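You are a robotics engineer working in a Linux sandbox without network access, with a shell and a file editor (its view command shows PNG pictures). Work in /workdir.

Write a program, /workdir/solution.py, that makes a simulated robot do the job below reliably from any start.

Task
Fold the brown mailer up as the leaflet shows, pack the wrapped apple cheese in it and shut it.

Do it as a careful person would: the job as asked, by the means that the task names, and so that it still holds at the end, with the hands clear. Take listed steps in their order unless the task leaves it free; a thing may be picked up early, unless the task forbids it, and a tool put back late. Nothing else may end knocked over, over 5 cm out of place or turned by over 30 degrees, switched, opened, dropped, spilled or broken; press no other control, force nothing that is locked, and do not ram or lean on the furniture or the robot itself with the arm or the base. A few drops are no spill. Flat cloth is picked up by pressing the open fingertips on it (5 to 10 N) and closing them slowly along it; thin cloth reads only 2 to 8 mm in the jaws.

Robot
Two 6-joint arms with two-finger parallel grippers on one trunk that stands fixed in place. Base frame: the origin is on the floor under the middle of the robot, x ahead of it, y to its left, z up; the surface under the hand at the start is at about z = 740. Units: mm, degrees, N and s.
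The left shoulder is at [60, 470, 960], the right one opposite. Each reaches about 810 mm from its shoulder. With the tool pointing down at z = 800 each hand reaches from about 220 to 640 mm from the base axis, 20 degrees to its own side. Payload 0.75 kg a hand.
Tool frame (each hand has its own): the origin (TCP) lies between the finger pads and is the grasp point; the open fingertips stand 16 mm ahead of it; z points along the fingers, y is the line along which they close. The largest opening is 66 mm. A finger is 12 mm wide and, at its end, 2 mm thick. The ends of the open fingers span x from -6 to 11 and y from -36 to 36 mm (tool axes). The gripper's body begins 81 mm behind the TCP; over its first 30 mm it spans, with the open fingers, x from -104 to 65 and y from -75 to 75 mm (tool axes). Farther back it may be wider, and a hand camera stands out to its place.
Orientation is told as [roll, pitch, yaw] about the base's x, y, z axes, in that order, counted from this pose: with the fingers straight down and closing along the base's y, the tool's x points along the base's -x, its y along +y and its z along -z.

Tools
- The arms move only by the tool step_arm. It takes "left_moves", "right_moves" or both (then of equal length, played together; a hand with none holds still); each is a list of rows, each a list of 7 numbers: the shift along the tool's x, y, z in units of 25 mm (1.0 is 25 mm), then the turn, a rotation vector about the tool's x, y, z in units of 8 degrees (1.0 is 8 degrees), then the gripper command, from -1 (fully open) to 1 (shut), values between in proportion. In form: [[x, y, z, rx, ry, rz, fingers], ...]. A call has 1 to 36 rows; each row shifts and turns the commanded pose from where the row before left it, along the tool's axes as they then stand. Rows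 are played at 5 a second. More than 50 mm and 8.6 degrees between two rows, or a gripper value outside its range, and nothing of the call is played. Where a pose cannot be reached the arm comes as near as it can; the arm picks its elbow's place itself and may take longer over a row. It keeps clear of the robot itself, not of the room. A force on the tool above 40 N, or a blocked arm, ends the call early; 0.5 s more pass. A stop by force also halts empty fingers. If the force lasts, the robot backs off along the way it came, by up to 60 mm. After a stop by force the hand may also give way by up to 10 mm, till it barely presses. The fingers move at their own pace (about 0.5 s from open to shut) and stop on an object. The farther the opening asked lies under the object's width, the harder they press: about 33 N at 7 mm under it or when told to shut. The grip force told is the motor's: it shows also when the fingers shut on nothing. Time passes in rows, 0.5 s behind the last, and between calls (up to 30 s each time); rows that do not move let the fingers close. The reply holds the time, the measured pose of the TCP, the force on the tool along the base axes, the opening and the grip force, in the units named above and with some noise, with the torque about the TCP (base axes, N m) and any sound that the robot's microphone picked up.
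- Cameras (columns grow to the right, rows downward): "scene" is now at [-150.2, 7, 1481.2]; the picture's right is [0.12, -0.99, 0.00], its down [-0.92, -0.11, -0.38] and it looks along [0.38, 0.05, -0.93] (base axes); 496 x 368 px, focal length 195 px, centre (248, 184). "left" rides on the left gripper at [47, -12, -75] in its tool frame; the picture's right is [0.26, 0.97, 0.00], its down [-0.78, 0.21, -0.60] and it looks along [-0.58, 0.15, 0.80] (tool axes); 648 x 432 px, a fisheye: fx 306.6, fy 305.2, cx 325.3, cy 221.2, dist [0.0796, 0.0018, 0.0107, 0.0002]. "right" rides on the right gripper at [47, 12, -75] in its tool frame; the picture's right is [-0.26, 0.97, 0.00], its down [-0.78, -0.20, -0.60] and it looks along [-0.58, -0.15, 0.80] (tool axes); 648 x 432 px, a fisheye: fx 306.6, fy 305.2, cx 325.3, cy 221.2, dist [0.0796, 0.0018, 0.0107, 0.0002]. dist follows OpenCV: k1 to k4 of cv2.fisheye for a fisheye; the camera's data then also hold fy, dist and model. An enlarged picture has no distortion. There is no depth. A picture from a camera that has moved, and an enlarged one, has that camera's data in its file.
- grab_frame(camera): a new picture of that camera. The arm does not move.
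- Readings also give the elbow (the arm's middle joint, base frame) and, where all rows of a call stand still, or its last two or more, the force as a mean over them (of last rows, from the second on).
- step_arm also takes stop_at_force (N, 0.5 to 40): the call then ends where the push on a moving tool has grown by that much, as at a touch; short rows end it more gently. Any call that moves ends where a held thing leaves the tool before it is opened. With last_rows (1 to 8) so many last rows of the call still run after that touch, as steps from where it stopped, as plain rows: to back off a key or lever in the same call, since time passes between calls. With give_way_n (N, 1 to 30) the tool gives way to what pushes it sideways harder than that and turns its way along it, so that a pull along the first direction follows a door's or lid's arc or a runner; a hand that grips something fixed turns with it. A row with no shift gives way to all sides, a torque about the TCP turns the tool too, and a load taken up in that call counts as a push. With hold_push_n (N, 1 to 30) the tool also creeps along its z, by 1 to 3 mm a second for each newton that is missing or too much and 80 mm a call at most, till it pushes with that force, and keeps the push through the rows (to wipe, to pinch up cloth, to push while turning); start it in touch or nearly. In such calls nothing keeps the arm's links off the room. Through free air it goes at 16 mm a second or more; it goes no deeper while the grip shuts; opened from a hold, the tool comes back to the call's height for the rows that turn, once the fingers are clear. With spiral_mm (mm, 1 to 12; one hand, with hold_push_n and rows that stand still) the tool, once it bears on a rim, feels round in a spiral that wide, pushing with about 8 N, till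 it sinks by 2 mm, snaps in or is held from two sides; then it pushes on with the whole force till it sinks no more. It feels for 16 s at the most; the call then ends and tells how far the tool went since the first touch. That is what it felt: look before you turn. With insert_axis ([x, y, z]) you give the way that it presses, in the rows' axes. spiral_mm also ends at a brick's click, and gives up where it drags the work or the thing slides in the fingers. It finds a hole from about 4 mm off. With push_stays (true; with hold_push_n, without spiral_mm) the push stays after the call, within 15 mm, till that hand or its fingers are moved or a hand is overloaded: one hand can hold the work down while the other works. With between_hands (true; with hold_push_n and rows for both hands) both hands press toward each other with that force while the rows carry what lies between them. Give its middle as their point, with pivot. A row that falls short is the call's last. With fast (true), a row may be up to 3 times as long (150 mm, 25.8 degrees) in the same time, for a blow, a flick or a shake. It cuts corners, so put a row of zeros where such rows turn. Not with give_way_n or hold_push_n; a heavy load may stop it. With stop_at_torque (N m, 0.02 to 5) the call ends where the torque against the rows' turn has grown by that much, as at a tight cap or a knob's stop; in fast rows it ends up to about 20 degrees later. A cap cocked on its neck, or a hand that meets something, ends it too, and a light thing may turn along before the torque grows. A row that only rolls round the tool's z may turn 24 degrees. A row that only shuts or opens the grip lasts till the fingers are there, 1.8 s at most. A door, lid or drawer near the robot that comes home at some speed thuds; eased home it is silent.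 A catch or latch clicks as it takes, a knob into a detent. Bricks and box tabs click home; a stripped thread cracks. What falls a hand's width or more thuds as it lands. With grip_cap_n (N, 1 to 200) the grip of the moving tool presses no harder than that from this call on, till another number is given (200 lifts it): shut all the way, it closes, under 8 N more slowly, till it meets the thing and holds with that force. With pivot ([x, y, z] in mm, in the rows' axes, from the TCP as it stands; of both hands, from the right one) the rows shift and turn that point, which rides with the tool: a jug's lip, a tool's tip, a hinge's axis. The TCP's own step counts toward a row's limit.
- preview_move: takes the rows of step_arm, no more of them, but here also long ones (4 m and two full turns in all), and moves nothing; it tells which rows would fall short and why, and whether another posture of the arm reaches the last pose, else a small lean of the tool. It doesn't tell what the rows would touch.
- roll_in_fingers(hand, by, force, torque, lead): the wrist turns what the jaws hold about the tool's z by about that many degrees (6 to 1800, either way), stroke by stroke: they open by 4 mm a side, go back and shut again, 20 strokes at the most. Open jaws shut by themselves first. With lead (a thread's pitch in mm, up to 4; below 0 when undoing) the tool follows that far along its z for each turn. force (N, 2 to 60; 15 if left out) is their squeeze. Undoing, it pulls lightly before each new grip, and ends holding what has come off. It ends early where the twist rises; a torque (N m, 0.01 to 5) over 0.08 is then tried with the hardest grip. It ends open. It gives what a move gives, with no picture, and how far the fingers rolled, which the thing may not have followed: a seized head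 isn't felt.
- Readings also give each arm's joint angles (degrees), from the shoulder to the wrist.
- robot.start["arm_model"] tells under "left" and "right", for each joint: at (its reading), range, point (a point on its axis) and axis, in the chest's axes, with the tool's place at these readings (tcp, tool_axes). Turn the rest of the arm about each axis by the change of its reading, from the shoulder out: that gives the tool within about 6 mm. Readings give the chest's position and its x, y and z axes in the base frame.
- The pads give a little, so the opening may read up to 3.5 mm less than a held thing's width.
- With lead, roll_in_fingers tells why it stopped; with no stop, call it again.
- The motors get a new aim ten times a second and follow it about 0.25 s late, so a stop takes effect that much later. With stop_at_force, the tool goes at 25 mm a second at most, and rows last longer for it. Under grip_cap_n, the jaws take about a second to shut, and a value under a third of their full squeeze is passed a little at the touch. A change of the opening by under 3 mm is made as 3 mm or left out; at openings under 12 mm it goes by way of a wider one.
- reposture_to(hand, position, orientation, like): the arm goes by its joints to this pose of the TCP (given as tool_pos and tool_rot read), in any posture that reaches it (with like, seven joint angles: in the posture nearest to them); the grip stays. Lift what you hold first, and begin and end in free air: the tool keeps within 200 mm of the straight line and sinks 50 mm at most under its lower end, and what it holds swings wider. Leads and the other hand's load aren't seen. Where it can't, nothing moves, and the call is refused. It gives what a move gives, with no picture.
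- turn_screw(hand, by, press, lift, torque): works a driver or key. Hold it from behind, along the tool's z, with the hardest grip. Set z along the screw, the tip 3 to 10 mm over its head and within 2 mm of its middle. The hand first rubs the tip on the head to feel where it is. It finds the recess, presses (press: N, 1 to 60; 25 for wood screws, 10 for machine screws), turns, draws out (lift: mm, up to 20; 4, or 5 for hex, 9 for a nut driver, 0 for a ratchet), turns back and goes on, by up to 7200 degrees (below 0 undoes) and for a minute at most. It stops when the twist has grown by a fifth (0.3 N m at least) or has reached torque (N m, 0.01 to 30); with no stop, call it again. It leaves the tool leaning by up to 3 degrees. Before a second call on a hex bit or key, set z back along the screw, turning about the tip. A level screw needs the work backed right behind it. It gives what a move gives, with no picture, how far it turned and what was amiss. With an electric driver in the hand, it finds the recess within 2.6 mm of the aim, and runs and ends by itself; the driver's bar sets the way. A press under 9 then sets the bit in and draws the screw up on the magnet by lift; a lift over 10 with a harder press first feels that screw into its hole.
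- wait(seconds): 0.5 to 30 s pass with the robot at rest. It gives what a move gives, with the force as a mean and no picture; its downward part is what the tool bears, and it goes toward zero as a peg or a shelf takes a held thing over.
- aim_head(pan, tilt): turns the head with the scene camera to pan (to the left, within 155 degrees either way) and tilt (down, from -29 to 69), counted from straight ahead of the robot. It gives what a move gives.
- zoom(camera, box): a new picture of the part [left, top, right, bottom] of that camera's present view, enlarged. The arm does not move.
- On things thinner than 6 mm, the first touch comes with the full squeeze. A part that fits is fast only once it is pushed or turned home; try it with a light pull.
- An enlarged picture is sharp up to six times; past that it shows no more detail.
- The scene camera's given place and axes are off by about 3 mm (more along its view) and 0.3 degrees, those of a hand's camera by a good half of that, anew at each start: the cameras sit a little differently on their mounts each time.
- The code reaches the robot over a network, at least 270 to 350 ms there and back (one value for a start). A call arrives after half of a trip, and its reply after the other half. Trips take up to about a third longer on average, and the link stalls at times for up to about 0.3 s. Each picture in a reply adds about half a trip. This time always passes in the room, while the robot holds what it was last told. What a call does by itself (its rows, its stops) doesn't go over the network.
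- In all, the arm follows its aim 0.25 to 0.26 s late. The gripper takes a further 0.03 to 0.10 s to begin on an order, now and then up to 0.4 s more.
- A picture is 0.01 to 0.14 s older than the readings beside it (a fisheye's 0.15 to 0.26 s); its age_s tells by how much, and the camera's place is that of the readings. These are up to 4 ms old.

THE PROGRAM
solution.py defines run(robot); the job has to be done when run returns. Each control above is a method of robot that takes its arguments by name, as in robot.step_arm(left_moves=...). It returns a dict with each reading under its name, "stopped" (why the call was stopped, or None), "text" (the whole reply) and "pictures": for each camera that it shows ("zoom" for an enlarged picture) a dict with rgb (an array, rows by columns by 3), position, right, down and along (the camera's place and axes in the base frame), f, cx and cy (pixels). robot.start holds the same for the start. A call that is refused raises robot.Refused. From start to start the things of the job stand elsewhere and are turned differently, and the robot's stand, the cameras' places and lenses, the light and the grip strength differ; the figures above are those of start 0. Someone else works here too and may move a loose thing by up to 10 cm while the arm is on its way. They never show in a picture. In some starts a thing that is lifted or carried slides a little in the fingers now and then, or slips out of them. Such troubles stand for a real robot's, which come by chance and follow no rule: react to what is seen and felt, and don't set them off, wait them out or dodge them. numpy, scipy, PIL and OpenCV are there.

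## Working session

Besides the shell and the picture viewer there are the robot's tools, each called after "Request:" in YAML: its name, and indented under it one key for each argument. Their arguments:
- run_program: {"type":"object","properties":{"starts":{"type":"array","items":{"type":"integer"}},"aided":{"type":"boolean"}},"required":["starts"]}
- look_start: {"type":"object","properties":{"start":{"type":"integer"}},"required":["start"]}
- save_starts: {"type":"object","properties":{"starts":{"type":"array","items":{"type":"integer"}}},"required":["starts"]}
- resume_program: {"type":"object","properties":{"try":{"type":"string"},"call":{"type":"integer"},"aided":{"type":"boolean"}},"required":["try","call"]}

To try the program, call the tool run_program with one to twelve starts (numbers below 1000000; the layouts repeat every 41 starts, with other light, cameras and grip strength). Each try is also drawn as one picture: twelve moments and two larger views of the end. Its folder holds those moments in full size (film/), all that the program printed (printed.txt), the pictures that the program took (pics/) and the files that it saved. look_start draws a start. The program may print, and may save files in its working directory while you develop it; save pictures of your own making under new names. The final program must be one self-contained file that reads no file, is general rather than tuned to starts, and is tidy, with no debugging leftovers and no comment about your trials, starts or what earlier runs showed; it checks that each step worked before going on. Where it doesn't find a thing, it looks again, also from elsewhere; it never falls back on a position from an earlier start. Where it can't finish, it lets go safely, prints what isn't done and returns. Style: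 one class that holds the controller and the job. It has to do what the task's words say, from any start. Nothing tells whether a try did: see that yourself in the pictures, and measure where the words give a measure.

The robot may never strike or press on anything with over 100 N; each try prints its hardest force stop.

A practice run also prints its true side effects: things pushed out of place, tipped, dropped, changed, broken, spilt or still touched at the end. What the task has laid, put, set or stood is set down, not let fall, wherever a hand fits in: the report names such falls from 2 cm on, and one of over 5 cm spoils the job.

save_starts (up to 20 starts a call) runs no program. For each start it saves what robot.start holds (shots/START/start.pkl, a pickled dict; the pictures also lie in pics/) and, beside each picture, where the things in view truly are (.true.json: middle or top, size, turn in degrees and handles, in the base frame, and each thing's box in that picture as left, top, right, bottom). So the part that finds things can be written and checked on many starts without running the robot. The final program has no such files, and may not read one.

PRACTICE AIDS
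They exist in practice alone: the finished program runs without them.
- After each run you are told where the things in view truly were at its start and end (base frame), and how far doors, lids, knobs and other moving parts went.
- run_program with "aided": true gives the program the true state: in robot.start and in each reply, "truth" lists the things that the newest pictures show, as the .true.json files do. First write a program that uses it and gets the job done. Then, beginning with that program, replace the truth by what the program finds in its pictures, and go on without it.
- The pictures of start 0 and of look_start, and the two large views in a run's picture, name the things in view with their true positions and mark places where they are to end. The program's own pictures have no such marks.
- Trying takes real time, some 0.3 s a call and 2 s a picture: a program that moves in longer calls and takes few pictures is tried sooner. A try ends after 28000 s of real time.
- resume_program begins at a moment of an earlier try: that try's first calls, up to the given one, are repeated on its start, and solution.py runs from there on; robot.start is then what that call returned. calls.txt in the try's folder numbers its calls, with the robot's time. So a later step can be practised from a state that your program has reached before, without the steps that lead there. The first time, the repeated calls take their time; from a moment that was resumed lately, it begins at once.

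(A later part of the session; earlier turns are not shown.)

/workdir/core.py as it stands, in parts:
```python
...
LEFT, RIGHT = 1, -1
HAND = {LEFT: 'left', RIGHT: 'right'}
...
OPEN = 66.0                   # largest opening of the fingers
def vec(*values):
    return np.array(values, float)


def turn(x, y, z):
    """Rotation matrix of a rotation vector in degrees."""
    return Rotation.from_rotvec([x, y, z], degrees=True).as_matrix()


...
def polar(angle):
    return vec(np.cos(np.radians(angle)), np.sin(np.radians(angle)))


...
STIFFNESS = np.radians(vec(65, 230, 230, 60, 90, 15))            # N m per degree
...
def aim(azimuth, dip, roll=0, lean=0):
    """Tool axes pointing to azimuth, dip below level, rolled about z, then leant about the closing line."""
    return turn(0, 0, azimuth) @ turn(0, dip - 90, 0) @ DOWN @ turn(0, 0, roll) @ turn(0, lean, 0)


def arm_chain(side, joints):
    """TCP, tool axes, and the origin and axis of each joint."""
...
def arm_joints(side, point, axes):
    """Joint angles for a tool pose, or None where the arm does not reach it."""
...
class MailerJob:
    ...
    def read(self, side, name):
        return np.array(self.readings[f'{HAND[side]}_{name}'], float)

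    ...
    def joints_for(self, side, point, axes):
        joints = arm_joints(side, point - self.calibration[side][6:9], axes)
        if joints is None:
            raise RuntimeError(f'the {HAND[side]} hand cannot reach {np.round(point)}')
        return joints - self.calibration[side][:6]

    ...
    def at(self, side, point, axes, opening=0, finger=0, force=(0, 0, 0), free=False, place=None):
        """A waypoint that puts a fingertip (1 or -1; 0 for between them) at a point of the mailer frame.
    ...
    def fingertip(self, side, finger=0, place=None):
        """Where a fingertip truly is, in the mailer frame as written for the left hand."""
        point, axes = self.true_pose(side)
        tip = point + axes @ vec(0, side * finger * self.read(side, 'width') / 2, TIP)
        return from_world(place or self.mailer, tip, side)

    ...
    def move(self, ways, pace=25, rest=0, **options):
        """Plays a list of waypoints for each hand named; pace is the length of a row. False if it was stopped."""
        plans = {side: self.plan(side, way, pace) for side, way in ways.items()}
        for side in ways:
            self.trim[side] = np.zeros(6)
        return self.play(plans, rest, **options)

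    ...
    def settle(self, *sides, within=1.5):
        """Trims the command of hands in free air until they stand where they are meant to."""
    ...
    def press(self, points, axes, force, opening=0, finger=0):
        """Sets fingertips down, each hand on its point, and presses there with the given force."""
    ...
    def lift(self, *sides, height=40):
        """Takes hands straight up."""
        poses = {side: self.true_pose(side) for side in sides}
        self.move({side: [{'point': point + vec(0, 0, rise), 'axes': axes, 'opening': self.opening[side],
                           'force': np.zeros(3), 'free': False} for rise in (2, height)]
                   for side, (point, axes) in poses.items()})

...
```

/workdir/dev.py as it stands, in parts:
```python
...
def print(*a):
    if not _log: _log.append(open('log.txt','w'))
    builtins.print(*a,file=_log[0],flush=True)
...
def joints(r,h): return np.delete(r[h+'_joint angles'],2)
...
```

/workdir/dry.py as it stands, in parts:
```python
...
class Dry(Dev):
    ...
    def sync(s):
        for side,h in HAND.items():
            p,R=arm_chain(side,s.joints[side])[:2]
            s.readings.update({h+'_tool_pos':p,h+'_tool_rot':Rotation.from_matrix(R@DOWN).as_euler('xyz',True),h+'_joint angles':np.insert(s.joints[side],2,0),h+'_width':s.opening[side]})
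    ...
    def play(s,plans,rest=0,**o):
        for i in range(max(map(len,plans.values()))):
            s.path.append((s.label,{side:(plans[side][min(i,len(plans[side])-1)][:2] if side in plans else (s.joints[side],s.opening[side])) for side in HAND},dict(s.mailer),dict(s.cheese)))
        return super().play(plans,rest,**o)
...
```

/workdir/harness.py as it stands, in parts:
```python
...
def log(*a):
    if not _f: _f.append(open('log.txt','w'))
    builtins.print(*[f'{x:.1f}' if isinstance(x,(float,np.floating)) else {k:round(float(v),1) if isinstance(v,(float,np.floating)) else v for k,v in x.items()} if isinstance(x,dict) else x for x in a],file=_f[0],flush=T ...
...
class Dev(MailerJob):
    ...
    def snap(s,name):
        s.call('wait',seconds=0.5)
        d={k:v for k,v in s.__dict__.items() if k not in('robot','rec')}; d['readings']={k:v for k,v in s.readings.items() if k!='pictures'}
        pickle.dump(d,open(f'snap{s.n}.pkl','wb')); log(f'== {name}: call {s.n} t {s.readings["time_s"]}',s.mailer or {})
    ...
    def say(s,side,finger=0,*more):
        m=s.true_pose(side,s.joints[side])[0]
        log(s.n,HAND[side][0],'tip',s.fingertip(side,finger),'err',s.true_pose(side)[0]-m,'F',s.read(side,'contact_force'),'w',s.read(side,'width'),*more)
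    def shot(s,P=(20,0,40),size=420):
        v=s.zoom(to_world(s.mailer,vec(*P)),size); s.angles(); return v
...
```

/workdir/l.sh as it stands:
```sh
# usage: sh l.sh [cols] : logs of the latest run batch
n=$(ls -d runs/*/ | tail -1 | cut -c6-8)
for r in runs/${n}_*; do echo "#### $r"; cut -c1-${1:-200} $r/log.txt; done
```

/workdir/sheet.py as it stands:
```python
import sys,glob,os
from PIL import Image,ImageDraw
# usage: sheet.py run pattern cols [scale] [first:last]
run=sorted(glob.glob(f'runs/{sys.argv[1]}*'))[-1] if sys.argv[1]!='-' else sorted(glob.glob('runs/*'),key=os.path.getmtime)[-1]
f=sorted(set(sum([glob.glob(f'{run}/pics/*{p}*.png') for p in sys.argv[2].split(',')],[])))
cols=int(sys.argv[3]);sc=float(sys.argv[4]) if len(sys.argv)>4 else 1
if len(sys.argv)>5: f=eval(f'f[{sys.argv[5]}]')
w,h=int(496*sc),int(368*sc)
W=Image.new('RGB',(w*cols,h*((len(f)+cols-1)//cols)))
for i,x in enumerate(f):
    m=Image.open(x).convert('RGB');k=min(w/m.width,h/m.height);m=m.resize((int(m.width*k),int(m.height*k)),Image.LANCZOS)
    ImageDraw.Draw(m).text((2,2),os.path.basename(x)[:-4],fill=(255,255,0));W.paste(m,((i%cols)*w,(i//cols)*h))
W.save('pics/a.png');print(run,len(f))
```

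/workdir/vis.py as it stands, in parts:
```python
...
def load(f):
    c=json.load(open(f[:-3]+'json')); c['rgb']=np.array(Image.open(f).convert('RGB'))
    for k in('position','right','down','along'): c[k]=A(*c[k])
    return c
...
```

```bash
cd /workdir && sh l.sh
```

```text
#### runs/024_start39
resumed at call 85 107.8 107.8
--- el 30 down 6
88 l tip [  1.6 243.3   2.5] err [1.5 0.7 0.9] F [-3.8  4.6 12.6] w 64.4
89 l tip [  5.1 240.2   2.4] err [ 5.6 11.6  0.5] F [-9.5 22.6 22.9] w 64.0 4 [  1.6 134.7   3.4]
90 l tip [  7.2 236.3   2.4] err [7.4 7.6 0.7] F [-4.8 20.3 16.9] w 64.4 8 [  1.6 134.7   3.4]
91 l tip [  5.5 228.8   2.3] err [5.5 0.  0.9] F [-0.4 11.6 11.5] w 65.0 12 [  1.4 135.    3.3]
92 l tip [  4.4 226.7   2.5] err [ 4.2 -2.   1. ] F [ 0.8 19.4 12.3] w 65.0 16 [  1.4 135.    3.3]
93 l tip [  4.3 226.7   2.4] err [ 4.1 -2.2  1.3] F [-1.3 23.8 14. ] w 65.7 20 [  1.4 135.    3.3]
   ang 94 {} [332.0, 4.0, 742.0] 0.0 0
   ang 97 {} [332.0, 4.0, 742.0] 0.0 0
{'x': 328.7, 'y': 1.2, 'heading': -0.5}
--- el 36 down 6
98 l tip [  0.  243.5   2.2] err [-0.2  1.   0.4] F [-4.5  7.7 18.4] w 64.0
   ! 99 stopped in row 3 (left hand): the force on the tool passed its limit at 44 N (the readings are from after the stop); the commanded pose is now the measured one ['stopped in row 3 (left hand): 
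99 l tip [ -0.2 243.1   1.9] err [0. 0. 0.] F [0.4 1.1 1.5] w 65.3 4 [  0.8 134.3   2.6]
100 l tip [  2.1 224.8   2.7] err [ 1.5 -4.1  1.5] F [-2.9  7.1  6.4] w 65.7 8 [  2.5 135.6   3.4]
101 l tip [  0.8 221.5   2.2] err [ 0.  -7.5  1.2] F [-2.   8.2  4.5] w 66.0 12 [  3.7 136.6   3.4]
   ang 102 {} [334.0, -2.0, 742.0] 0.0 0
   ang 105 {} [334.0, -5.0, 742.0] 0.0 0
{'x': 330.6, 'y': -7.7, 'heading': -0.1}
--- el 42 down 6
106 l tip [  3.4 242.8   2.1] err [ 2.8 -0.1  0.7] F [-6.1  5.2 14. ] w 65.0
107 l tip [  4.  241.3   2.2] err [ 4.3 12.4  0.8] F [-11.8  27.8  25.6] w 65.0 4 [  0.9 127.8   3.1]
108 l tip [ -4.3 217.8   2.9] err [ -4.9 -11.2   1.8] F [-3.2  1.6  4.9] w 65.7 8 [  0.9 127.8   3.1]
   ang 109 {} [334.0, -15.0, 742.0] 1.0 0
   ang 112 {} [334.0, -15.0, 742.0] 1.0 0
{'x': 330.4, 'y': -17.6, 'heading': 1.3}
--- el 50 down 6
113 l tip [  4.2 243.1   2. ] err [3.7 0.2 0.6] F [-5.7  6.3 11.2] w 65.3
   ! 114 stopped in row 3 (left hand): the force on the tool passed its limit at 40 N (the readings are from after the stop); the commanded pose is now the measured one ['stopped in row 3 (left hand):
114 l tip [  4.1 243.2   1.9] err [0. 0. 0.] F [-0.5  1.2  1.4] w 65.7 4 [ -2.9 117.9   2.7]
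115 l tip [ -1.8 215.4   6. ] err [ -2.6 -13.    5.2] F [-2.7  3.   5. ] w 65.7 8 [ -2.8 117.5   3.4]
   ang 116 {} [334.0, -15.0, 742.0] 1.0 0
   ang 119 {} [334.0, -13.0, 742.0] 1.0 0
{'x': 330.1, 'y': -15.8, 'heading': 1.2}
--- el 30 down 12
120 l tip [  1.8 241.3   2.3] err [ 1.8 -1.   0.5] F [-7.8  3.2 15.6] w 64.0
121 l tip [  4.6 238.6   2.8] err [ 4.7 10.3  0.7] F [-11.4  25.4  25.3] w 63.4 4 [ -2.1 119.1   3.5]
122 l tip [  6.4 236.2   2.6] err [6.6 7.7 0.7] F [-8.2 20.4 18.3] w 64.0 8 [ -2.1 119.1   3.5]
123 l tip [  6.8 229.3   2.7] err [6.8 0.8 1.1] F [-0.7  9.8  7.4] w 64.7 12 [ -2.1 119.1   3.5]
124 l tip [-11.2 208.4   2.7] err [-11.2 -20.4   1.4] F [-2.2  2.   6.3] w 65.3 16 [ -1.5 119.6   3.5]
   ang 125 {} [334.0, -32.0, 742.0] 3.0 0
   ang 128 {} [334.0, -32.0, 742.0] 3.0 0
{'x': 330.4, 'y': -34.8, 'heading': 2.4}
--- el 42 down 12
129 l tip [  0.7 241.8   2.6] err [ 0.5 -0.7  1.1] F [-4.3  7.9 17.8] w 64.7
   ! 130 stopped in row 3 (left hand): the force on the tool passed its limit at 48 N (the readings are from after the stop); the commanded pose is now the measured one ['stopped in row 3 (left hand):
130 l tip [  0.6 242.8   2.4] err [0. 0. 0.] F [-0.5 -0.2  0.7] w 65.3 4 [ -4.  101.1   3.1]
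131 l tip [ -0.3 227.7   2.6] err [-0.8 -1.   1.2] F [-6.5 16.  19.8] w 65.0 8 [ -4.  101.1   3.1]
132 l tip [ -0.4 227.8   2.5] err [-0.8 -1.   1.2] F [-8.5 19.3 21.2] w 65.3 12 [ -4.  101.1   3.1]
133 l tip [-13.3 209.8   2.6] err [-13.6 -19.3   1.5] F [-3.3  1.8  3.1] w 65.7 16 [ -4.  101.1   3.1]
   ang 134 {} [335.0, -50.0, 742.0] 4.0 0
   ang 137 {} [335.0, -50.0, 742.0] 4.0 0
{'x': 331.4, 'y': -52.6, 'heading': 4.0}
--- el 36 down 2
138 l tip [  5.1 239.9   3.7] err [ 4.5 -2.3  2.6] F [-1.7  3.   3.7] w 65.7
139 l tip [  3.  220.7   5.3] err [ 2.7 -7.5  4.3] F [-3.7  2.7  5.3] w 65.7 4 [-6.7 83.1  3.1]
   ang 140 {} [337.0, -55.0, 742.0] 5.0 0
   ang 143 {} [336.0, -55.0, 742.0] 5.0 0
{'x': 332.9, 'y': -58.2, 'heading': 4.4}
```

```bash
cd /workdir && cat > t3.py <<'E'
from core import *
np.set_printoptions(precision=2,suppress=True,linewidth=200)
def C(side,tip,R):
    q=arm_joints(side,tip-R[:,2]*16,R)
    if q is None: return None,None
    p,A,o,h=arm_chain(side,q); J=np.cross(h,tip-o).T/1000
    return J@np.diag(1/np.degrees(STIFFNESS))@J.T*1000,q
for tip in [(330,235,740),(530,145,740),(610,145,740),(280,80,740)]:
  for el in (45,60,75,90,100):
    c,q=C(LEFT,vec(*tip),aim(-90,el,-90))
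    if c is None: print(tip,el,'no'); continue
    K=np.linalg.inv(c); print(tip,el,q.round(),'K',K[0],K[1,1:],K[2,2].round(2))
E
python3 t3.py
```

```text
(330, 235, 740) 45 [ 17.  32. 134.  92.  43. -70.] K [ 0.87 -0.67 -0.89] [1.32 1.11] 2.43
(330, 235, 740) 60 [ 25.  26. 132.  74.  28. -43.] K [ 0.94 -0.7  -1.08] [1.27 1.25] 2.92
(330, 235, 740) 75 [ 34.  24. 127.  32.  24.   5.] K [ 0.81 -0.46 -0.98] [1.   1.01] 2.89
(330, 235, 740) 90 [ 41.  26. 119.   0.  35.  41.] K [ 0.78 -0.29 -0.78] [0.7  0.68] 2.5
(330, 235, 740) 100 [ 45.  30. 113. -10.  45.  53.] K [ 0.75 -0.24 -0.63] [0.6 0.5] 2.18
(530, 145, 740) 45 [ 20.  53.  78.  61.  49. -22.] K [ 1.27 -0.85 -0.84] [0.85 0.65] 1.11
(530, 145, 740) 60 [25. 52. 74. 38. 48.  1.] K [ 1.2  -0.77 -0.83] [0.77 0.62] 1.15
(530, 145, 740) 75 [30. 54. 65. 16. 55. 21.] K [ 1.12 -0.67 -0.76] [0.67 0.55] 1.1
(530, 145, 740) 90 [35. 60. 50.  0. 70. 35.] K [ 1.06 -0.61 -0.65] [0.6  0.45] 0.99
(530, 145, 740) 100 [38. 68. 34. -8. 84. 39.] K [ 1.07 -0.61 -0.58] [0.59 0.39] 0.9
(610, 145, 740) 45 no
(610, 145, 740) 60 no
(610, 145, 740) 75 no
(610, 145, 740) 90 no
(610, 145, 740) 100 no
(280, 80, 740) 45 [ 47.  34. 125. 116.  32. -64.] K [ 0.71 -0.87 -0.85] [2.11 1.73] 2.27
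(280, 80, 740) 60 [ 52.  31. 119.  73.  19. -16.] K [ 0.65 -0.79 -0.8 ] [1.95 1.63] 2.32
(280, 80, 740) 75 [ 57.  32. 109.  18.  28.  42.] K [ 0.54 -0.47 -0.59] [1.25 1.12] 1.97
(280, 80, 740) 90 [61. 37. 96.  0. 47. 61.] K [ 0.5  -0.37 -0.44] [0.95 0.77] 1.61
(280, 80, 740) 100 [63. 43. 86. -5. 60. 66.] K [ 0.47 -0.34 -0.35] [0.86 0.6 ] 1.4
```

```bash
cd /workdir && cat > solution.py <<'E'
import sys; sys.path.insert(0,'/workdir')
from harness import *
def pry(d,X,hinge,r,A,top,pre=6,half=2):
    S=list(HAND); y=hinge+r+half
    d.move({s:[d.at(s,(X,y+5,80),A,free=True),d.at(s,(X,y+5,8),A)] for s in S},pace=35); d.settle(*S)
    d.move({s:[d.at(s,(X,y+5,0),A,force=(0,0,-4))] for s in S},pace=4)
    for s in S: d.say(s,0,'down')
    d.move({s:[d.at(s,(X,y,0),A,force=(0,-pre,-z)) for z in (8,7,6,5,4,3,2,1,0)] for s in S},pace=4)
    for s in S: d.say(s,0,'edge')
    last=0
    for a in top:
        d.move({s:[d.at(s,(X,hinge+half+r*polar(b)[0],r*polar(b)[1]),A,force=(0,*(-pre*polar(b)))) for b in np.arange(last+5,a+1,5)] for s in S},pace=8); last=a
        for s in S: d.say(s,0,a)
        d.shot(P=(X,0,0),size=600)
    d.move({s:[d.at(s,(X,hinge+half+(r+k)*polar(a)[0],(r+k)*polar(a)[1]),A) for k in (3,25)]+[d.at(s,(X,hinge+r,120),A)] for s in S},pace=12)
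    d.shot(P=(X,0,0),size=600)
@guard
def run(robot):
    d=Dev(robot,'023_start39')
    pry(d,190,87,54,aim(-90,88,-90),(15,40,60))
    pry(d,0,168.1,61,aim(-90,80,-90),(15,40,60))
E
```

```text
(no output)
```

Request:
resume_program:
  try: "023_start39"
  call: 85
  aided: true

```text
start 39: the program ran to its end; ended at 146 s after 27 calls; force stops 0; side effects: none; picture: runs/025_start39/film.png
truly, at the start (base frame, mm): brown mailer middle [320.0, 117.0, 741.0], turned -89.0 degrees; wrapped apple cheese middle [266.0, -230.0, 756.0], turned -92.0 degrees; brown mailer inside top [324.0, 117.0, 743.0], turned -89.0 degrees; brown mailer left outer wall middle [316.0, 247.0, 741.0], turned to 0.0 degrees (shut 90.0, open 0.0); brown mailer right inner wall middle [325.0, -82.0, 741.0], turned to 0.0 degrees (shut 90.0, open 0.0); brown mailer back wall middle [413.0, 120.0, 741.0], turned to -0.0 degrees (shut 90.0, open 0.0); brown mailer right wall top middle [324.0, -47.0, 741.0], turned to 0.0 degrees (shut 90.0, open 0.0); brown mailer front wall middle [227.0, 115.0, 741.0], turned to 0.0 degrees (shut 90.0, open 0.0); brown mailer right front ear middle [231.0, -7.0, 741.0], turned to -0.0 degrees (shut 90.0, open 0.0); brown mailer right outer wall middle [323.0, -13.0, 741.0], turned to 0.0 degrees (shut 90.0, open 0.0); brown mailer left back ear middle [408.0, 242.0, 741.0], turned to 0.0 degrees (shut 90.0, open 0.0); brown mailer left wall top middle [315.0, 282.0, 741.0], turned to 0.0 degrees (shut 90.0, open 0.0); brown mailer left front ear middle [225.0, 237.0, 741.0], turned to -0.0 degrees (shut 90.0, open 0.0); brown mailer left inner wall middle [314.0, 316.0, 741.0], turned to 0.0 degrees (shut 90.0, open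 0.0); brown mailer right back ear middle [414.0, -3.0, 741.0], turned to 0.0 degrees (shut 90.0, open 0.0); brown mailer lid middle [504.0, 122.0, 741.0], turned to 0.0 degrees (shut 90.0, open 0.0)
truly, at the end (base frame, mm): brown mailer middle [340.0, -9.0, 742.0], turned -90.0 degrees; wrapped apple cheese middle [590.0, -333.0, 756.0], turned -90.0 degrees; brown mailer inside top [344.0, -9.0, 743.0], turned -90.0 degrees; brown mailer right inner wall middle [340.0, -209.0, 742.0], turned to -0.3 degrees (shut 90.0, open 0.0); brown mailer left inner wall middle [341.0, 190.0, 742.0], turned to 0.4 degrees (shut 90.0, open 0.0); brown mailer right wall top middle [340.0, -174.0, 742.0], turned to -0.4 degrees (shut 90.0, open 0.0); brown mailer left wall top middle [341.0, 155.0, 742.0], turned to 0.2 degrees (shut 90.0, open 0.0); brown mailer right outer wall middle [340.0, -139.0, 742.0], turned to 0.3 degrees (shut 90.0, open 0.0); brown mailer left outer wall middle [340.0, 121.0, 742.0], turned to 0.1 degrees (shut 90.0, open 0.0); brown mailer right front ear middle [248.0, -132.0, 742.0], turned to 0.5 degrees (shut 90.0, open 0.0); brown mailer right back ear middle [432.0, -132.0, 742.0], turned to 0.6 degrees (shut 90.0, open 0.0); brown mailer left front ear middle [249.0, 113.0, 742.0], turned to 0.7 degrees (shut 90.0, open 0.0); brown mailer left back ear middle [432.0, 113.0, 742.0], turned to 0.8 degrees (shut 90.0, open 0.0); brown mailer right lid wing middle [526.0, -120.0, 742.0], turned to 0.4 degrees (shut 90.0, open 0.0); brown mailer left lid wing middle [526.0, 101.0, 744.0], turned to 5.5 degrees (shut 90.0, open 0.0); brown mailer front wall middle [248.0, -9.0, 742.0], turned to 0.1 degrees (shut 90.0, open 0.0)
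truly, parts that move: brown mailer left outer wall turns from 90 (shut) to 0 (open) degrees: 0 at the start, 0 to 2.1 on the way, 0.1 at the end; brown mailer right inner wall turns from 90 (shut) to 0 (open) degrees: 0 at the start, -0.3 to 4.9 on the way, -0.3 at the end; brown mailer back wall turns from 90 (shut) to 0 (open) degrees: -0 at the start, -0 to -0 on the way, -0 at the end; brown mailer right wall top turns from 90 (shut) to 0 (open) degrees: 0 at the start, -0.4 to 5.2 on the way, -0.4 at the end; brown mailer front wall turns from 90 (shut) to 0 (open) degrees: 0 at the start, 0 to 0.1 on the way, 0.1 at the end; brown mailer right front ear turns from 90 (shut) to 0 (open) degrees: -0 at the start, -0 to 0.5 on the way, 0.5 at the end; brown mailer right outer wall turns from 90 (shut) to 0 (open) degrees: 0 at the start, 0 to 2.6 on the way, 0.3 at the end; brown mailer left back ear turns from 90 (shut) to 0 (open) degrees: 0 at the start, 0 to 0.8 on the way, 0.8 at the end
```

```bash
cd /workdir && sh l.sh
```

```text
#### runs/025_start39
resumed at call 85 107.8 107.8
90 l tip [188.9 149.6  -0.1] err [-1.   1.6 -0.1] F [ 0.7 -1.4 12.8] w 0.0 down
90 r tip [190.  149.2   0.9] err [ 0.  -1.3  0.9] F [-3.8 -3.1 11.4] w 0.0 down
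91 l tip [188.6 141.1   0.1] err [-1.3 -1.9  0.1] F [-2.9 10.9  5.8] w 0.0 edge
91 r tip [188.5 142.1   0.7] err [-1.4  0.9  0.7] F [ 7.6 -2.2  6.3] w 0.0 edge
92 l tip [189.9 140.2  12.3] err [-0.1 -0.9 -1.7] F [ 6.3  2.6 -5.2] w 0.0 15
92 r tip [189.  141.7  10.6] err [-0.9 -0.5 -3.3] F [ 0.  -6.2 -4.5] w 0.0 15
   ang 93 {Llid wing: 10, Rlid wing: 8} [333.0, 4.0, 743.0] -1.0 1
94 l tip [190.7 140.   28.8] err [ 0.9  9.4 -5.9] F [-3.3 10.5 -2.6] w 0.0 40
94 r tip [191.3 140.5  25.6] err [ 1.4 -9.9 -9.1] F [-14.4 -17.9   1. ] w 0.0 40
   ang 95 {Llid wing: 14, Rlid wing: 12} [335.0, 4.0, 748.0] 0.0 3
96 l tip [176.9 103.5  37.9] err [-12.9 -12.4  -8.8] F [-11.    8.3   2.2] w 0.0 60
96 r tip [176.7 103.2  37.5] err [-12.9  12.9  -9.2] F [-12.8  -9.9   1.6] w 0.0 60
   ang 97 {Llid wing: 6} [336.0, 7.0, 742.0] 0.0 0
   ang 99 {Llid wing: 6} [336.0, 7.0, 742.0] 0.0 0
103 l tip [ -1.7 236.7   0.6] err [-1.7  0.6  0.6] F [-2.9  4.5 12.7] w 0.0 down
103 r tip [  2.6 233.6  -0.8] err [ 2.5  2.3 -0.8] F [-1.3 -1.9  6.2] w 0.0 down
104 l tip [ -1.2 236.2   0.8] err [-0.9  5.   0.9] F [-11.3  18.   16.9] w 0.0 edge
104 r tip [ -2.3 222.1  -0.2] err [-2.3  9.  -0.3] F [-2.4 -5.1  0.1] w 0.0 edge
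105 l tip [  0.5 228.7  14.8] err [ 0.6 -0.4 -1. ] F [ 0.6  7.  -5.1] w 0.0 15
105 r tip [  0.9 226.4  16.3] err [0.9 2.6 0.5] F [ 0.5 -6.  -5.2] w 0.0 15
   ang 106 {Louter: 2, Rinner: 5, Rtop: 5, Router: 3, Ltop: 4, Linner: 4, Llid wing: 6} [339.0, 6.0, 742.0] -1.0 0
107 l tip [ -3.1 211.6  38. ] err [-3.1 -5.2 -1.2] F [-0.2  0.1 -4.7] w 0.0 40
107 r tip [ -3.  212.5  37.8] err [-3.   4.3 -1.4] F [-1.6 -0.8 -3.8] w 0.0 40
   ang 108 {Llid wing: 6} [340.0, -9.0, 742.0] 0.0 0
109 l tip [ -4.1 197.2  49.6] err [-4.  -3.3 -3.2] F [ 1.1  1.2 -4.3] w 0.0 60
109 r tip [ -2.4 196.5  50.3] err [-2.3  4.1 -2.5] F [-0.9 -1.6 -5.1] w 0.0 60
   ang 110 {Llid wing: 6} [340.0, -9.0, 742.0] 0.0 0
   ang 112 {Llid wing: 6} [340.0, -9.0, 742.0] 0.0 0
```

```bash
cd /workdir && cat > solution.py <<'E'
import sys; sys.path.insert(0,'/workdir')
from harness import *
def pry(d,heel,out,base,tops,D=10,cap=6):
    """heel: where the inner finger presses; out: direction to the edge"""
    S=list(HAND); heel=vec(*heel,2.8); out=vec(*out,0); ax=np.cross(out,(0,0,1))
    f=int(np.sign(-base[:,1]@out)); A=lambda a:turn(*ax*a)@base
    d.move({s:[d.at(s,heel+vec(0,0,80),A(-2),OPEN,f,free=True),d.at(s,heel+vec(0,0,8),A(-2),OPEN,f)] for s in S},pace=35); d.settle(*S,within=1)
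    d.move({s:[d.at(s,heel,A(-2),OPEN,f,force=(0,0,-D))] for s in S},pace=4)
    for s in S: d.say(s,f,'down',d.fingertip(s,-f))
    for s in S: d.opening[s]=0
    d.play({s:[(d.joints[s],0,d.load[s])] for s in S},rest=4,grip_cap_n=cap)
    for s in S: d.say(s,f,'shut',d.fingertip(s,-f),d.read(s,'grip_force'))
    last=0
    def W(s,b,h=0,F=D):
        w=d.at(s,heel+vec(0,0,h),A(b),float(d.read(s,'width')),f,force=(0,0,-F)); w['opening']=0; return w
    for a in tops:
        d.move({s:[W(s,b) for b in np.arange(last+5,a+1,5)] for s in S},pace=8); last=a
        for s in S: d.say(s,f,a,d.fingertip(s,-f),d.read(s,'grip_force'))
        d.shot(P=(0,0,0),size=600)
    d.move({s:[W(s,b) for b in np.arange(a-5,a/2,-5)] for s in S},pace=8)
    for s in S: d.opening[s]=OPEN
    d.play({s:[(d.joints[s],OPEN,d.load[s])] for s in S},rest=2,grip_cap_n=200)
    d.lift(*S,height=80)
    d.shot(P=(0,0,0),size=600)
@guard
def run(robot):
    d=Dev(robot,'023_start39')
    pry(d,(58.5,114),(1,0),aim(90,90),(15,30,50))
    pry(d,(0,166.5),(0,1),aim(0,90),(15,30,45))
    d.snap('pried')
E
cat > dr.py <<'E'
import sys,dry,harness,importlib
from dry import *
import solution
d=Dry(39); d.real=d.mailer={'x':float(sys.argv[1]) if len(sys.argv)>1 else 330.,'y':0.,'heading':0.}
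for s in HAND:
    w=d.at(s,(-10,150,110),aim(-20,75,10)); d.joints[s]=d.joints_for(s,w['point'],w['axes']); d.command[s]=arm_chain(s,d.joints[s])[:2]
d.sync(); solution.Dev=lambda *a:d
for h in HAND.values(): d.readings[h+'_grip_force']=0
solution.run(None)
q=np.array([[p[1][s][0] for s in HAND] for p in d.path]); print(len(q),'rows; min',q.min(0).round(),'max',q.max(0).round())
E
python3 dr.py
```

```text
  File "/workdir/harness.py", line 47, in run
    try: f(robot)
         ~^^^^^^^
  File "/workdir/solution.py", line 28, in run
    pry(d,(58.5,114),(1,0),aim(90,90),(15,30,50))
    ~~~^^^^^^^^^^^^^^^^^^^^^^^^^^^^^^^^^^^^^^^^^^
  File "/workdir/solution.py", line 17, in pry
    d.move({s:[W(s,b) for b in np.arange(last+5,a+1,5)] for s in S},pace=8); last=a
    ~~~~~~^^^^^^^^^^^^^^^^^^^^^^^^^^^^^^^^^^^^^^^^^^^^^^^^^^^^^^^^^^^^^^^^^
  File "/workdir/core.py", line 484, in move
    plans = {side: self.plan(side, way, pace) for side, way in ways.items()}
                   ~~~~~~~~~^^^^^^^^^^^^^^^^^
  File "/workdir/core.py", line 456, in plan
    end = self.joints_for(side, goal['point'], goal['axes'])
  File "/workdir/core.py", line 429, in joints_for
    raise RuntimeError(f'the {HAND[side]} hand cannot reach {np.round(point)}')
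RuntimeError: the left hand cannot reach [382. 114. 757.]

35 rows; min [[ 44.  14.  74. -19.  38.  40.]
 [ 44.  14.  74. -19.  38.  40.]] max [[ 55.  47. 112.   2.  69. 157.]
 [ 55.  47. 112.   2.  69. 157.]]
```

```bash
cd /workdir && sed -i 's/(58.5,114),(1,0),aim(90,90)/(58.5,117),(1,0),aim(-90,85)/' solution.py && python3 dr.py
```

```text
115 rows; min [[ 42.  15.  68. -98.  26. -52.]
 [ 42.  15.  68. -98.  26. -52.]] max [[ 64.  58. 114.   6.  95.  65.]
 [ 64.  58. 114.   6.  95.  65.]]
```

Request:
resume_program:
  try: "023_start39"
  call: 85
  aided: true

```text
start 39: the program ran to its end; ended at 170 s after 33 calls; force stops 1, the hardest at 40 N; side effects: none; picture: runs/026_start39/film.png
truly, at the start (base frame, mm): brown mailer middle [320.0, 117.0, 741.0], turned -89.0 degrees; wrapped apple cheese middle [266.0, -230.0, 756.0], turned -92.0 degrees; brown mailer inside top [324.0, 117.0, 743.0], turned -89.0 degrees; brown mailer left outer wall middle [316.0, 247.0, 741.0], turned to 0.0 degrees (shut 90.0, open 0.0); brown mailer right inner wall middle [325.0, -82.0, 741.0], turned to 0.0 degrees (shut 90.0, open 0.0); brown mailer back wall middle [413.0, 120.0, 741.0], turned to -0.0 degrees (shut 90.0, open 0.0); brown mailer right wall top middle [324.0, -47.0, 741.0], turned to 0.0 degrees (shut 90.0, open 0.0); brown mailer front wall middle [227.0, 115.0, 741.0], turned to 0.0 degrees (shut 90.0, open 0.0); brown mailer right front ear middle [231.0, -7.0, 741.0], turned to -0.0 degrees (shut 90.0, open 0.0); brown mailer right outer wall middle [323.0, -13.0, 741.0], turned to 0.0 degrees (shut 90.0, open 0.0); brown mailer left back ear middle [408.0, 242.0, 741.0], turned to 0.0 degrees (shut 90.0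, open 0.0); brown mailer left wall top middle [315.0, 282.0, 741.0], turned to 0.0 degrees (shut 90.0, open 0.0); brown mailer left front ear middle [225.0, 237.0, 741.0], turned to -0.0 degrees (shut 90.0, open 0.0); brown mailer left inner wall middle [314.0, 316.0, 741.0], turned to 0.0 degrees (shut 90.0, open 0.0); brown mailer right back ear middle [414.0, -3.0, 741.0], turned to 0.0 degrees (shut 90.0, open 0.0); brown mailer lid middle [504.0, 122.0, 741.0], turned to 0.0 degrees (shut 90.0, open 0.0)
truly, at the end (base frame, mm): brown mailer middle [327.0, 10.0, 742.0], turned -92.0 degrees; wrapped apple cheese middle [590.0, -333.0, 756.0], turned -90.0 degrees; brown mailer inside top [331.0, 9.0, 743.0], turned -92.0 degrees; brown mailer left inner wall middle [333.0, 207.0, 752.0], turned to 20.6 degrees (shut 90.0, open 0.0); brown mailer left wall top middle [332.0, 174.0, 742.0], turned to -0.1 degrees (shut 90.0, open 0.0); brown mailer right inner wall middle [322.0, -190.0, 742.0], turned to 0.7 degrees (shut 90.0, open 0.0); brown mailer right wall top middle [323.0, -155.0, 742.0], turned to 0.0 degrees (shut 90.0, open 0.0); brown mailer right outer wall middle [324.0, -120.0, 742.0], turned to -0.0 degrees (shut 90.0, open 0.0); brown mailer left outer wall middle [331.0, 139.0, 742.0], turned to 0.0 degrees (shut 90.0, open 0.0); brown mailer right back ear middle [416.0, -115.0, 742.0], turned to 0.0 degrees (shut 90.0, open 0.0); brown mailer left back ear middle [422.0, 129.0, 742.0], turned to 0.4 degrees (shut 90.0, open 0.0); brown mailer left front ear middle [239.0, 134.0, 742.0], turned to 0.0 degrees (shut 90.0, open 0.0); brown mailer right front ear middle [232.0, -110.0, 742.0], turned to 0.0 degrees (shut 90.0, open 0.0); brown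 mailer right lid wing middle [510.0, -106.0, 742.0], turned to 0.0 degrees (shut 90.0, open 0.0); brown mailer back wall middle [421.0, 7.0, 742.0], turned to -0.0 degrees (shut 90.0, open 0.0); brown mailer left lid wing middle [516.0, 115.0, 742.0], turned to 0.0 degrees (shut 90.0, open 0.0)
truly, parts that move: brown mailer left outer wall turns from 90 (shut) to 0 (open) degrees: 0 at the start, -0.1 to 0 on the way, 0 at the end; brown mailer right inner wall turns from 90 (shut) to 0 (open) degrees: 0 at the start, 0 to 0.7 on the way, 0.7 at the end; brown mailer back wall turns from 90 (shut) to 0 (open) degrees: -0 at the start, -0 to -0 on the way, -0 at the end; brown mailer right wall top turns from 90 (shut) to 0 (open) degrees: 0 at the start, -0.1 to 0.4 on the way, 0 at the end; brown mailer front wall turns from 90 (shut) to 0 (open) degrees: 0 at the start, 0 to 0 on the way, 0 at the end; brown mailer right front ear turns from 90 (shut) to 0 (open) degrees: -0 at the start, -0 to -0 on the way, 0 at the end; brown mailer right outer wall turns from 90 (shut) to 0 (open) degrees: 0 at the start, 0 to 0 on the way, -0 at the end; brown mailer left back ear turns from 90 (shut) to 0 (open) degrees: 0 at the start, 0 to 0.4 on the way, 0.4 at the end
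```

```bash
cd /workdir && sh l.sh; python3 sheet.py - zoom 4 0.8
```

```text
#### runs/026_start39
resumed at call 85 107.8 107.8
90 l tip [ 58.3 118.    3.2] err [-0.1  0.9  0.2] F [-5.7  4.5 17.7] w 66.0 down [124.3 117.9   0.5]
90 r tip [ 59.2 119.4   3.8] err [ 0.1 -2.3  0.9] F [-2.  -3.1 18.6] w 64.7 down [123.8 119.4   1.3]
91 l tip [ 59.5 117.8   3.2] err [0.1 0.7 0.1] F [-3.2  3.9 19.5] w 64.0 shut [123.4 117.7   0.4] 5.5
91 r tip [ 61.5 119.3   3.7] err [ 1.  -2.3  0.9] F [-1.9 -1.5 18.3] w 62.0 shut [123.5 119.3   1.4] 5.1
92 l tip [ 64.3 118.5   4.3] err [-6.   1.4 -1.8] F [ 0.5 -1.   7. ] w 39.3 15 [102.4 118.4  14.2] 0.0
92 r tip [ 65.6 119.2   3.4] err [-4.9 -2.1 -2.7] F [0.8 0.2 3.4] w 37.0 15 [101.4 119.1  12.7] 0.4
   ang 93 {} [340.0, 5.0, 741.0] 0.0 0
94 l tip [ 70.3 122.4   5. ] err [-4.9  5.3 -7.5] F [ 3.9 -4.8 -0.7] w 0.0 30 [ 70.3 122.4   5. ] 15.2
94 r tip [ 70.3 122.7   2.3] err [-4.  -5.4 -9.6] F [ 4.6  5.7 -2.4] w 0.0 30 [ 70.3 122.7   2.3] 4.4
   ang 95 {} [340.0, 7.0, 742.0] -1.0 0
96 l tip [ 66.  121.5   3.6] err [7.4 4.2 0.8] F [ 6.5 -3.6 11.6] w 0.0 50 [ 66.  121.5   3.6] 15.2
96 r tip [ 65.7 123.    2.6] err [ 7.1 -5.8 -0.2] F [ 6.6  3.8 10.6] w 0.0 50 [ 65.7 123.    2.6] 4.0
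   ang 97 {} [336.0, 8.0, 742.0] -1.0 0
   ang 101 {} [324.0, 8.0, 742.0] -1.0 0
106 l tip [ -3.2 169.3   3.5] err [-2.9  2.2  0.8] F [-4.6  5.  26.2] w 64.7 down [ -2.9 234.    1.4]
106 r tip [  2.7 165.8   2. ] err [ 2.7  0.9 -0.9] F [-3.  -1.6 13.4] w 65.3 down [  2.8 231.1  -0.5]
107 l tip [ -3.2 169.5   3.7] err [-3.   0.6  0.8] F [-6.2  3.9 23.8] w 61.1 shut [ -3.  230.5   1.3] 4.4
107 r tip [  2.6 166.2   2.2] err [ 2.6  2.6 -0.8] F [-0.8  0.1 12.9] w 61.1 shut [  2.6 227.2  -0.5] 4.2
108 l tip [ -1.3 166.7   4.1] err [-1.  -0.3  1.4] F [-5.3  6.8 16.6] w 60.4 15 [ -0.7 224.9  20.2] 5.9
108 r tip [  0.9 171.5   2.6] err [ 0.9  5.3 -3.2] F [-0.3  1.9  4.1] w 39.3 15 [  1.  209.6  12.4] 1.3
   ang 109 {Ltop: 2, Linner: 16} [325.0, 5.0, 742.0] -2.0 0
110 l tip [ -0.9 166.2   4.7] err [-0.6 -0.6  1.7] F [-5.7  7.  18.3] w 59.7 30 [ -0.5 217.9  34.5] 5.2
110 r tip [ -3.5 184.8   3.9] err [-3.3 -1.2 -8.7] F [-5.3 -7.2  2.5] w 0.0 30 [ -3.5 184.8   3.9] 3.6
   ang 111 {Ltop: 3, Linner: 30} [325.0, 5.0, 742.0] -2.0 0
112 l tip [ -1.5 167.2   4.5] err [-1.4  0.1  1.2] F [-4.3  6.6 17.2] w 58.4 45 [ -1.4 208.3  45.9] 5.1
112 r tip [  0.7 177.7   2.6] err [  1.1 -10.9  -0.6] F [ -9.2 -18.5  17.9] w 0.0 45 [  0.7 177.7   2.6] 3.9
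   ang 113 {Ltop: 2, Linner: 46} [325.0, 5.0, 742.0] -2.0 0
   ! 115 stopped in row 1 (right hand): the force on the tool passed its limit at 40 N (the readings are from after the stop); the commanded pose is now the measured one ['stopped in row 1 (right hand
   ang 117 {Linner: 21} [327.0, 10.0, 742.0] -2.0 0
== pried: call 118 t 169.4 {'x': 328.9, 'y': 1.2, 'heading': -0.5}
runs/026_start39 8
```

View /workdir/pics/a.png

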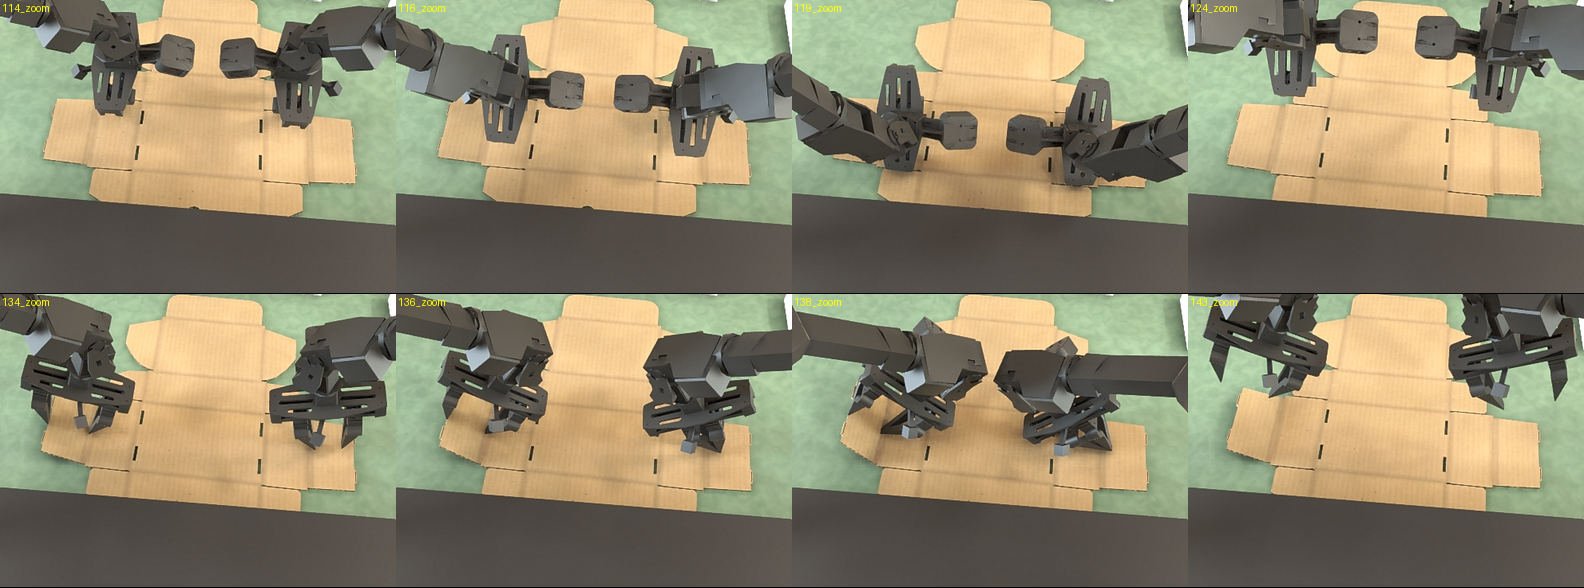

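```bash
cd /workdir && cat > solution.py <<'E'
import sys; sys.path.insert(0,'/workdir')
from harness import *
@guard
def run(robot):
    d=Dev(robot,'026_start39')
    d.mailer={'x':324.,'y':6.,'heading':-2.}
    H=aim(-90,55)
    d.move({RIGHT:[d.at(RIGHT,(0,0,50),H,OPEN,free=True)],LEFT:[d.at(LEFT,(0,260,90),aim(-90,35,-90),OPEN,1,free=True)]})
    d.press({RIGHT:vec(0,0,2.8)},H,18,OPEN); d.say(RIGHT,1,d.fingertip(RIGHT,-1))
    A=aim(-90,32,-90)
    d.move({LEFT:[d.at(LEFT,(0,250,5),A,OPEN,1),d.at(LEFT,(0,195,4),A,OPEN,1)]},pace=10); d.say(LEFT,1); d.shot(P=(0,100,0))
    P=lambda a,r:(0,98.2+r*polar(a)[0],r*polar(a)[1])
    d.move({LEFT:[d.at(LEFT,P(a,r),aim(-90,32,-90),OPEN,1) for a,r in((8,92),(15,85))]},pace=10); d.say(LEFT,1); d.shot(P=(0,100,0))
    res=[]
    for rep in range(2):
        o=[]
        for a,r in((25,75),(35,65),(45,55),(55,50),(65,50),(75,50),(85,50)):
            d.move({LEFT:[d.at(LEFT,P(a,r),A,OPEN,1)]},pace=5,rest=2); o.append(np.r_[d.fingertip(LEFT,1),d.read(LEFT,'contact_force')])
            if a in(45,85): d.shot(P=(0,100,0))
        res.append(np.array(o))
        d.move({LEFT:[d.at(LEFT,P(a,r),A,OPEN,1) for a,r in((55,55),(30,70),(8,92),(15,85))]},pace=10); d.shot(P=(0,100,0))
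    log(res[0]); log(res[0]-res[1])
E
python3 dr.py
```

```text
[[  0.  166.2  31.7   0.   -1.1  -1.5]
 [  0.  151.4  37.3   0.   -1.1  -1.5]
 [ -0.  137.1  38.9   0.   -1.1  -1.5]
 [ -0.  126.9  41.    0.   -1.1  -1.5]
 [ -0.  119.3  45.3   0.   -1.1  -1.5]
 [ -0.  111.1  48.3   0.   -1.1  -1.5]
 [ -0.  102.6  49.8   0.   -1.1  -1.5]]
[[0. 0. 0. 0. 0. 0.]
 [0. 0. 0. 0. 0. 0.]
 [0. 0. 0. 0. 0. 0.]
 [0. 0. 0. 0. 0. 0.]
 [0. 0. 0. 0. 0. 0.]
 [0. 0. 0. 0. 0. 0.]
 [0. 0. 0. 0. 0. 0.]]
106 rows; min [[  9.  13. 116.  -4.  43. -74.]
 [ 54.  15.  98.  -8.  22. -89.]] max [[ 51.  34. 136. 103.  57.  26.]
 [ 55.  41. 113.  62.  40.  26.]]
```

Request:
resume_program:
  try: "026_start39"
  call: 118
  aided: true

```text
start 39: the program ran to its end; ended at 218 s after 29 calls; force stops 1, the hardest at 40 N; side effects: parcel box is still touched; picture: runs/027_start39/film.png
truly, at the start (base frame, mm): brown mailer middle [320.0, 117.0, 741.0], turned -89.0 degrees; wrapped apple cheese middle [266.0, -230.0, 756.0], turned -92.0 degrees; brown mailer inside top [324.0, 117.0, 743.0], turned -89.0 degrees; brown mailer left outer wall middle [316.0, 247.0, 741.0], turned to 0.0 degrees (shut 90.0, open 0.0); brown mailer right inner wall middle [325.0, -82.0, 741.0], turned to 0.0 degrees (shut 90.0, open 0.0); brown mailer back wall middle [413.0, 120.0, 741.0], turned to -0.0 degrees (shut 90.0, open 0.0); brown mailer right wall top middle [324.0, -47.0, 741.0], turned to 0.0 degrees (shut 90.0, open 0.0); brown mailer front wall middle [227.0, 115.0, 741.0], turned to 0.0 degrees (shut 90.0, open 0.0); brown mailer right front ear middle [231.0, -7.0, 741.0], turned to -0.0 degrees (shut 90.0, open 0.0); brown mailer right outer wall middle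 [323.0, -13.0, 741.0], turned to 0.0 degrees (shut 90.0, open 0.0); brown mailer left back ear middle [408.0, 242.0, 741.0], turned to 0.0 degrees (shut 90.0, open 0.0); brown mailer left wall top middle [315.0, 282.0, 741.0], turned to 0.0 degrees (shut 90.0, open 0.0); brown mailer left front ear middle [225.0, 237.0, 741.0], turned to -0.0 degrees (shut 90.0, open 0.0); brown mailer left inner wall middle [314.0, 316.0, 741.0], turned to 0.0 degrees (shut 90.0, open 0.0); brown mailer right back ear middle [414.0, -3.0, 741.0], turned to 0.0 degrees (shut 90.0, open 0.0); brown mailer lid middle [504.0, 122.0, 741.0], turned to 0.0 degrees (shut 90.0, open 0.0)
truly, at the end (base frame, mm): brown mailer middle [333.0, 6.0, 741.0], turned -92.0 degrees; wrapped apple cheese middle [590.0, -333.0, 756.0], turned -90.0 degrees; brown mailer inside top [337.0, 6.0, 743.0], turned -92.0 degrees; brown mailer left inner wall middle [339.0, 175.0, 812.0], turned to 16.2 degrees (shut 90.0, open 0.0); brown mailer left wall top middle [339.0, 155.0, 785.0], turned to -1.3 degrees (shut 90.0, open 0.0); brown mailer left outer wall middle [338.0, 128.0, 762.0], turned to 40.3 degrees (shut 90.0, open 0.0); brown mailer back wall middle [426.0, 3.0, 742.0], turned to 0.0 degrees (shut 90.0, open 0.0); brown mailer front wall middle [241.0, 9.0, 742.0], turned to 0.0 degrees (shut 90.0, open 0.0); brown mailer left front ear middle [246.0, 132.0, 742.0], turned to 0.0 degrees (shut 90.0, open 0.0); brown mailer left back ear middle [429.0, 125.0, 742.0], turned to 0.4 degrees (shut 90.0, open 0.0); brown mailer right outer wall middle [329.0, -124.0, 742.0], turned to 0.1 degrees (shut 90.0, open 0.0); brown mailer right back ear middle [420.0, -120.0, 742.0], turned to 0.0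 degrees (shut 90.0, open 0.0); brown mailer right front ear middle [237.0, -113.0, 742.0], turned to 0.1 degrees (shut 90.0, open 0.0); brown mailer right wall top middle [327.0, -159.0, 742.0], turned to 0.0 degrees (shut 90.0, open 0.0); brown mailer lid middle [518.0, -1.0, 742.0], turned to 0.0 degrees (shut 90.0, open 0.0); brown mailer right inner wall middle [326.0, -193.0, 742.0], turned to 0.7 degrees (shut 90.0, open 0.0)
truly, parts that move: brown mailer left outer wall turns from 90 (shut) to 0 (open) degrees: 0 at the start, -0.1 to 83.9 on the way, 40.3 at the end; brown mailer right inner wall turns from 90 (shut) to 0 (open) degrees: 0 at the start, 0 to 0.7 on the way, 0.7 at the end; brown mailer back wall turns from 90 (shut) to 0 (open) degrees: -0 at the start, -0 to -0 on the way, 0 at the end; brown mailer right wall top turns from 90 (shut) to 0 (open) degrees: 0 at the start, -0.1 to 0.4 on the way, 0 at the end; brown mailer front wall turns from 90 (shut) to 0 (open) degrees: 0 at the start, 0 to 0 on the way, 0 at the end; brown mailer right front ear turns from 90 (shut) to 0 (open) degrees: -0 at the start, -0 to 0.1 on the way, 0.1 at the end; brown mailer right outer wall turns from 90 (shut) to 0 (open) degrees: 0 at the start, 0 to 0.1 on the way, 0.1 at the end; brown mailer left back ear turns from 90 (shut) to 0 (open) degrees: 0 at the start, 0 to 0.4 on the way, 0.4 at the end
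```

```bash
cd /workdir && sh l.sh; python3 sheet.py - zoom 4 0.8
```

```text
#### runs/027_start39
resumed at call 118 169.4 169.4
121 r tip [38.7 -3.1  7.4] err [0.2 0.3 0.4] F [ -8.  -10.5  20.3] w 65.3 [-26.6  -2.5   7.5]
122 l tip [  5.9 190.1   8.2] err [ 5.2 -4.5  4.2] F [-3.3  3.2  4.7] w 66.0
   ang 123 {Linner: 22} [327.0, 10.0, 741.0] -2.0 0
124 l tip [  7.9 179.8  25.1] err [ 7.4 -0.3  3.1] F [-1.5  4.7 -5.6] w 66.0
   ang 125 {Louter: 12, Ltop: 4, Linner: 25} [328.0, 10.0, 741.0] -2.0 0
   ang 129 {Louter: 38, Ltop: -2, Linner: 22} [331.0, 7.0, 741.0] -2.0 0
   ang 134 {Louter: 84, Linner: 17} [333.0, 6.0, 741.0] -2.0 0
   ang 136 {Louter: 41, Linner: 16} [333.0, 6.0, 741.0] -2.0 0
   ang 140 {Louter: 50, Linner: 16} [333.0, 6.0, 741.0] -2.0 0
   ang 145 {Louter: 84, Ltop: -2, Linner: 15} [333.0, 6.0, 741.0] -2.0 0
   ang 147 {Louter: 40, Linner: 16} [333.0, 6.0, 741.0] -2.0 0
[[  9.1 167.4  36.6  -1.1   6.1  -4.8]
 [  8.8 153.6  43.1  -1.7   9.1  -2.3]
 [ 14.4 150.2  44.1  -8.3  24.   12.5]
 [  9.2 125.1  50.2  -2.7   5.9   2. ]
 [  8.6 117.4  52.5  -0.5   3.4  -5.2]
 [  9.2 109.6  55.4  -0.1   3.3  -6.1]
 [  8.4 101.1  57.7  -2.    4.6  -0.2]]
[[ 2.4  6.5 -2.3 -0.8  5.1  0. ]
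 [ 3.   6.5 -1.2 -1.6  7.   2.9]
 [ 7.6 17.2 -2.6 -4.5 19.8 10.2]
 [ 1.1  0.9  1.7  1.2  1.2 -0.6]
 [ 0.7  0.4  1.3 -0.8  1.   0.6]
 [ 1.6 -0.3  1.4 -0.1  1.2 -0.9]
 [ 1.8 -0.2  2.3 -0.3  0.3  1.1]]
runs/027_start39 8
```

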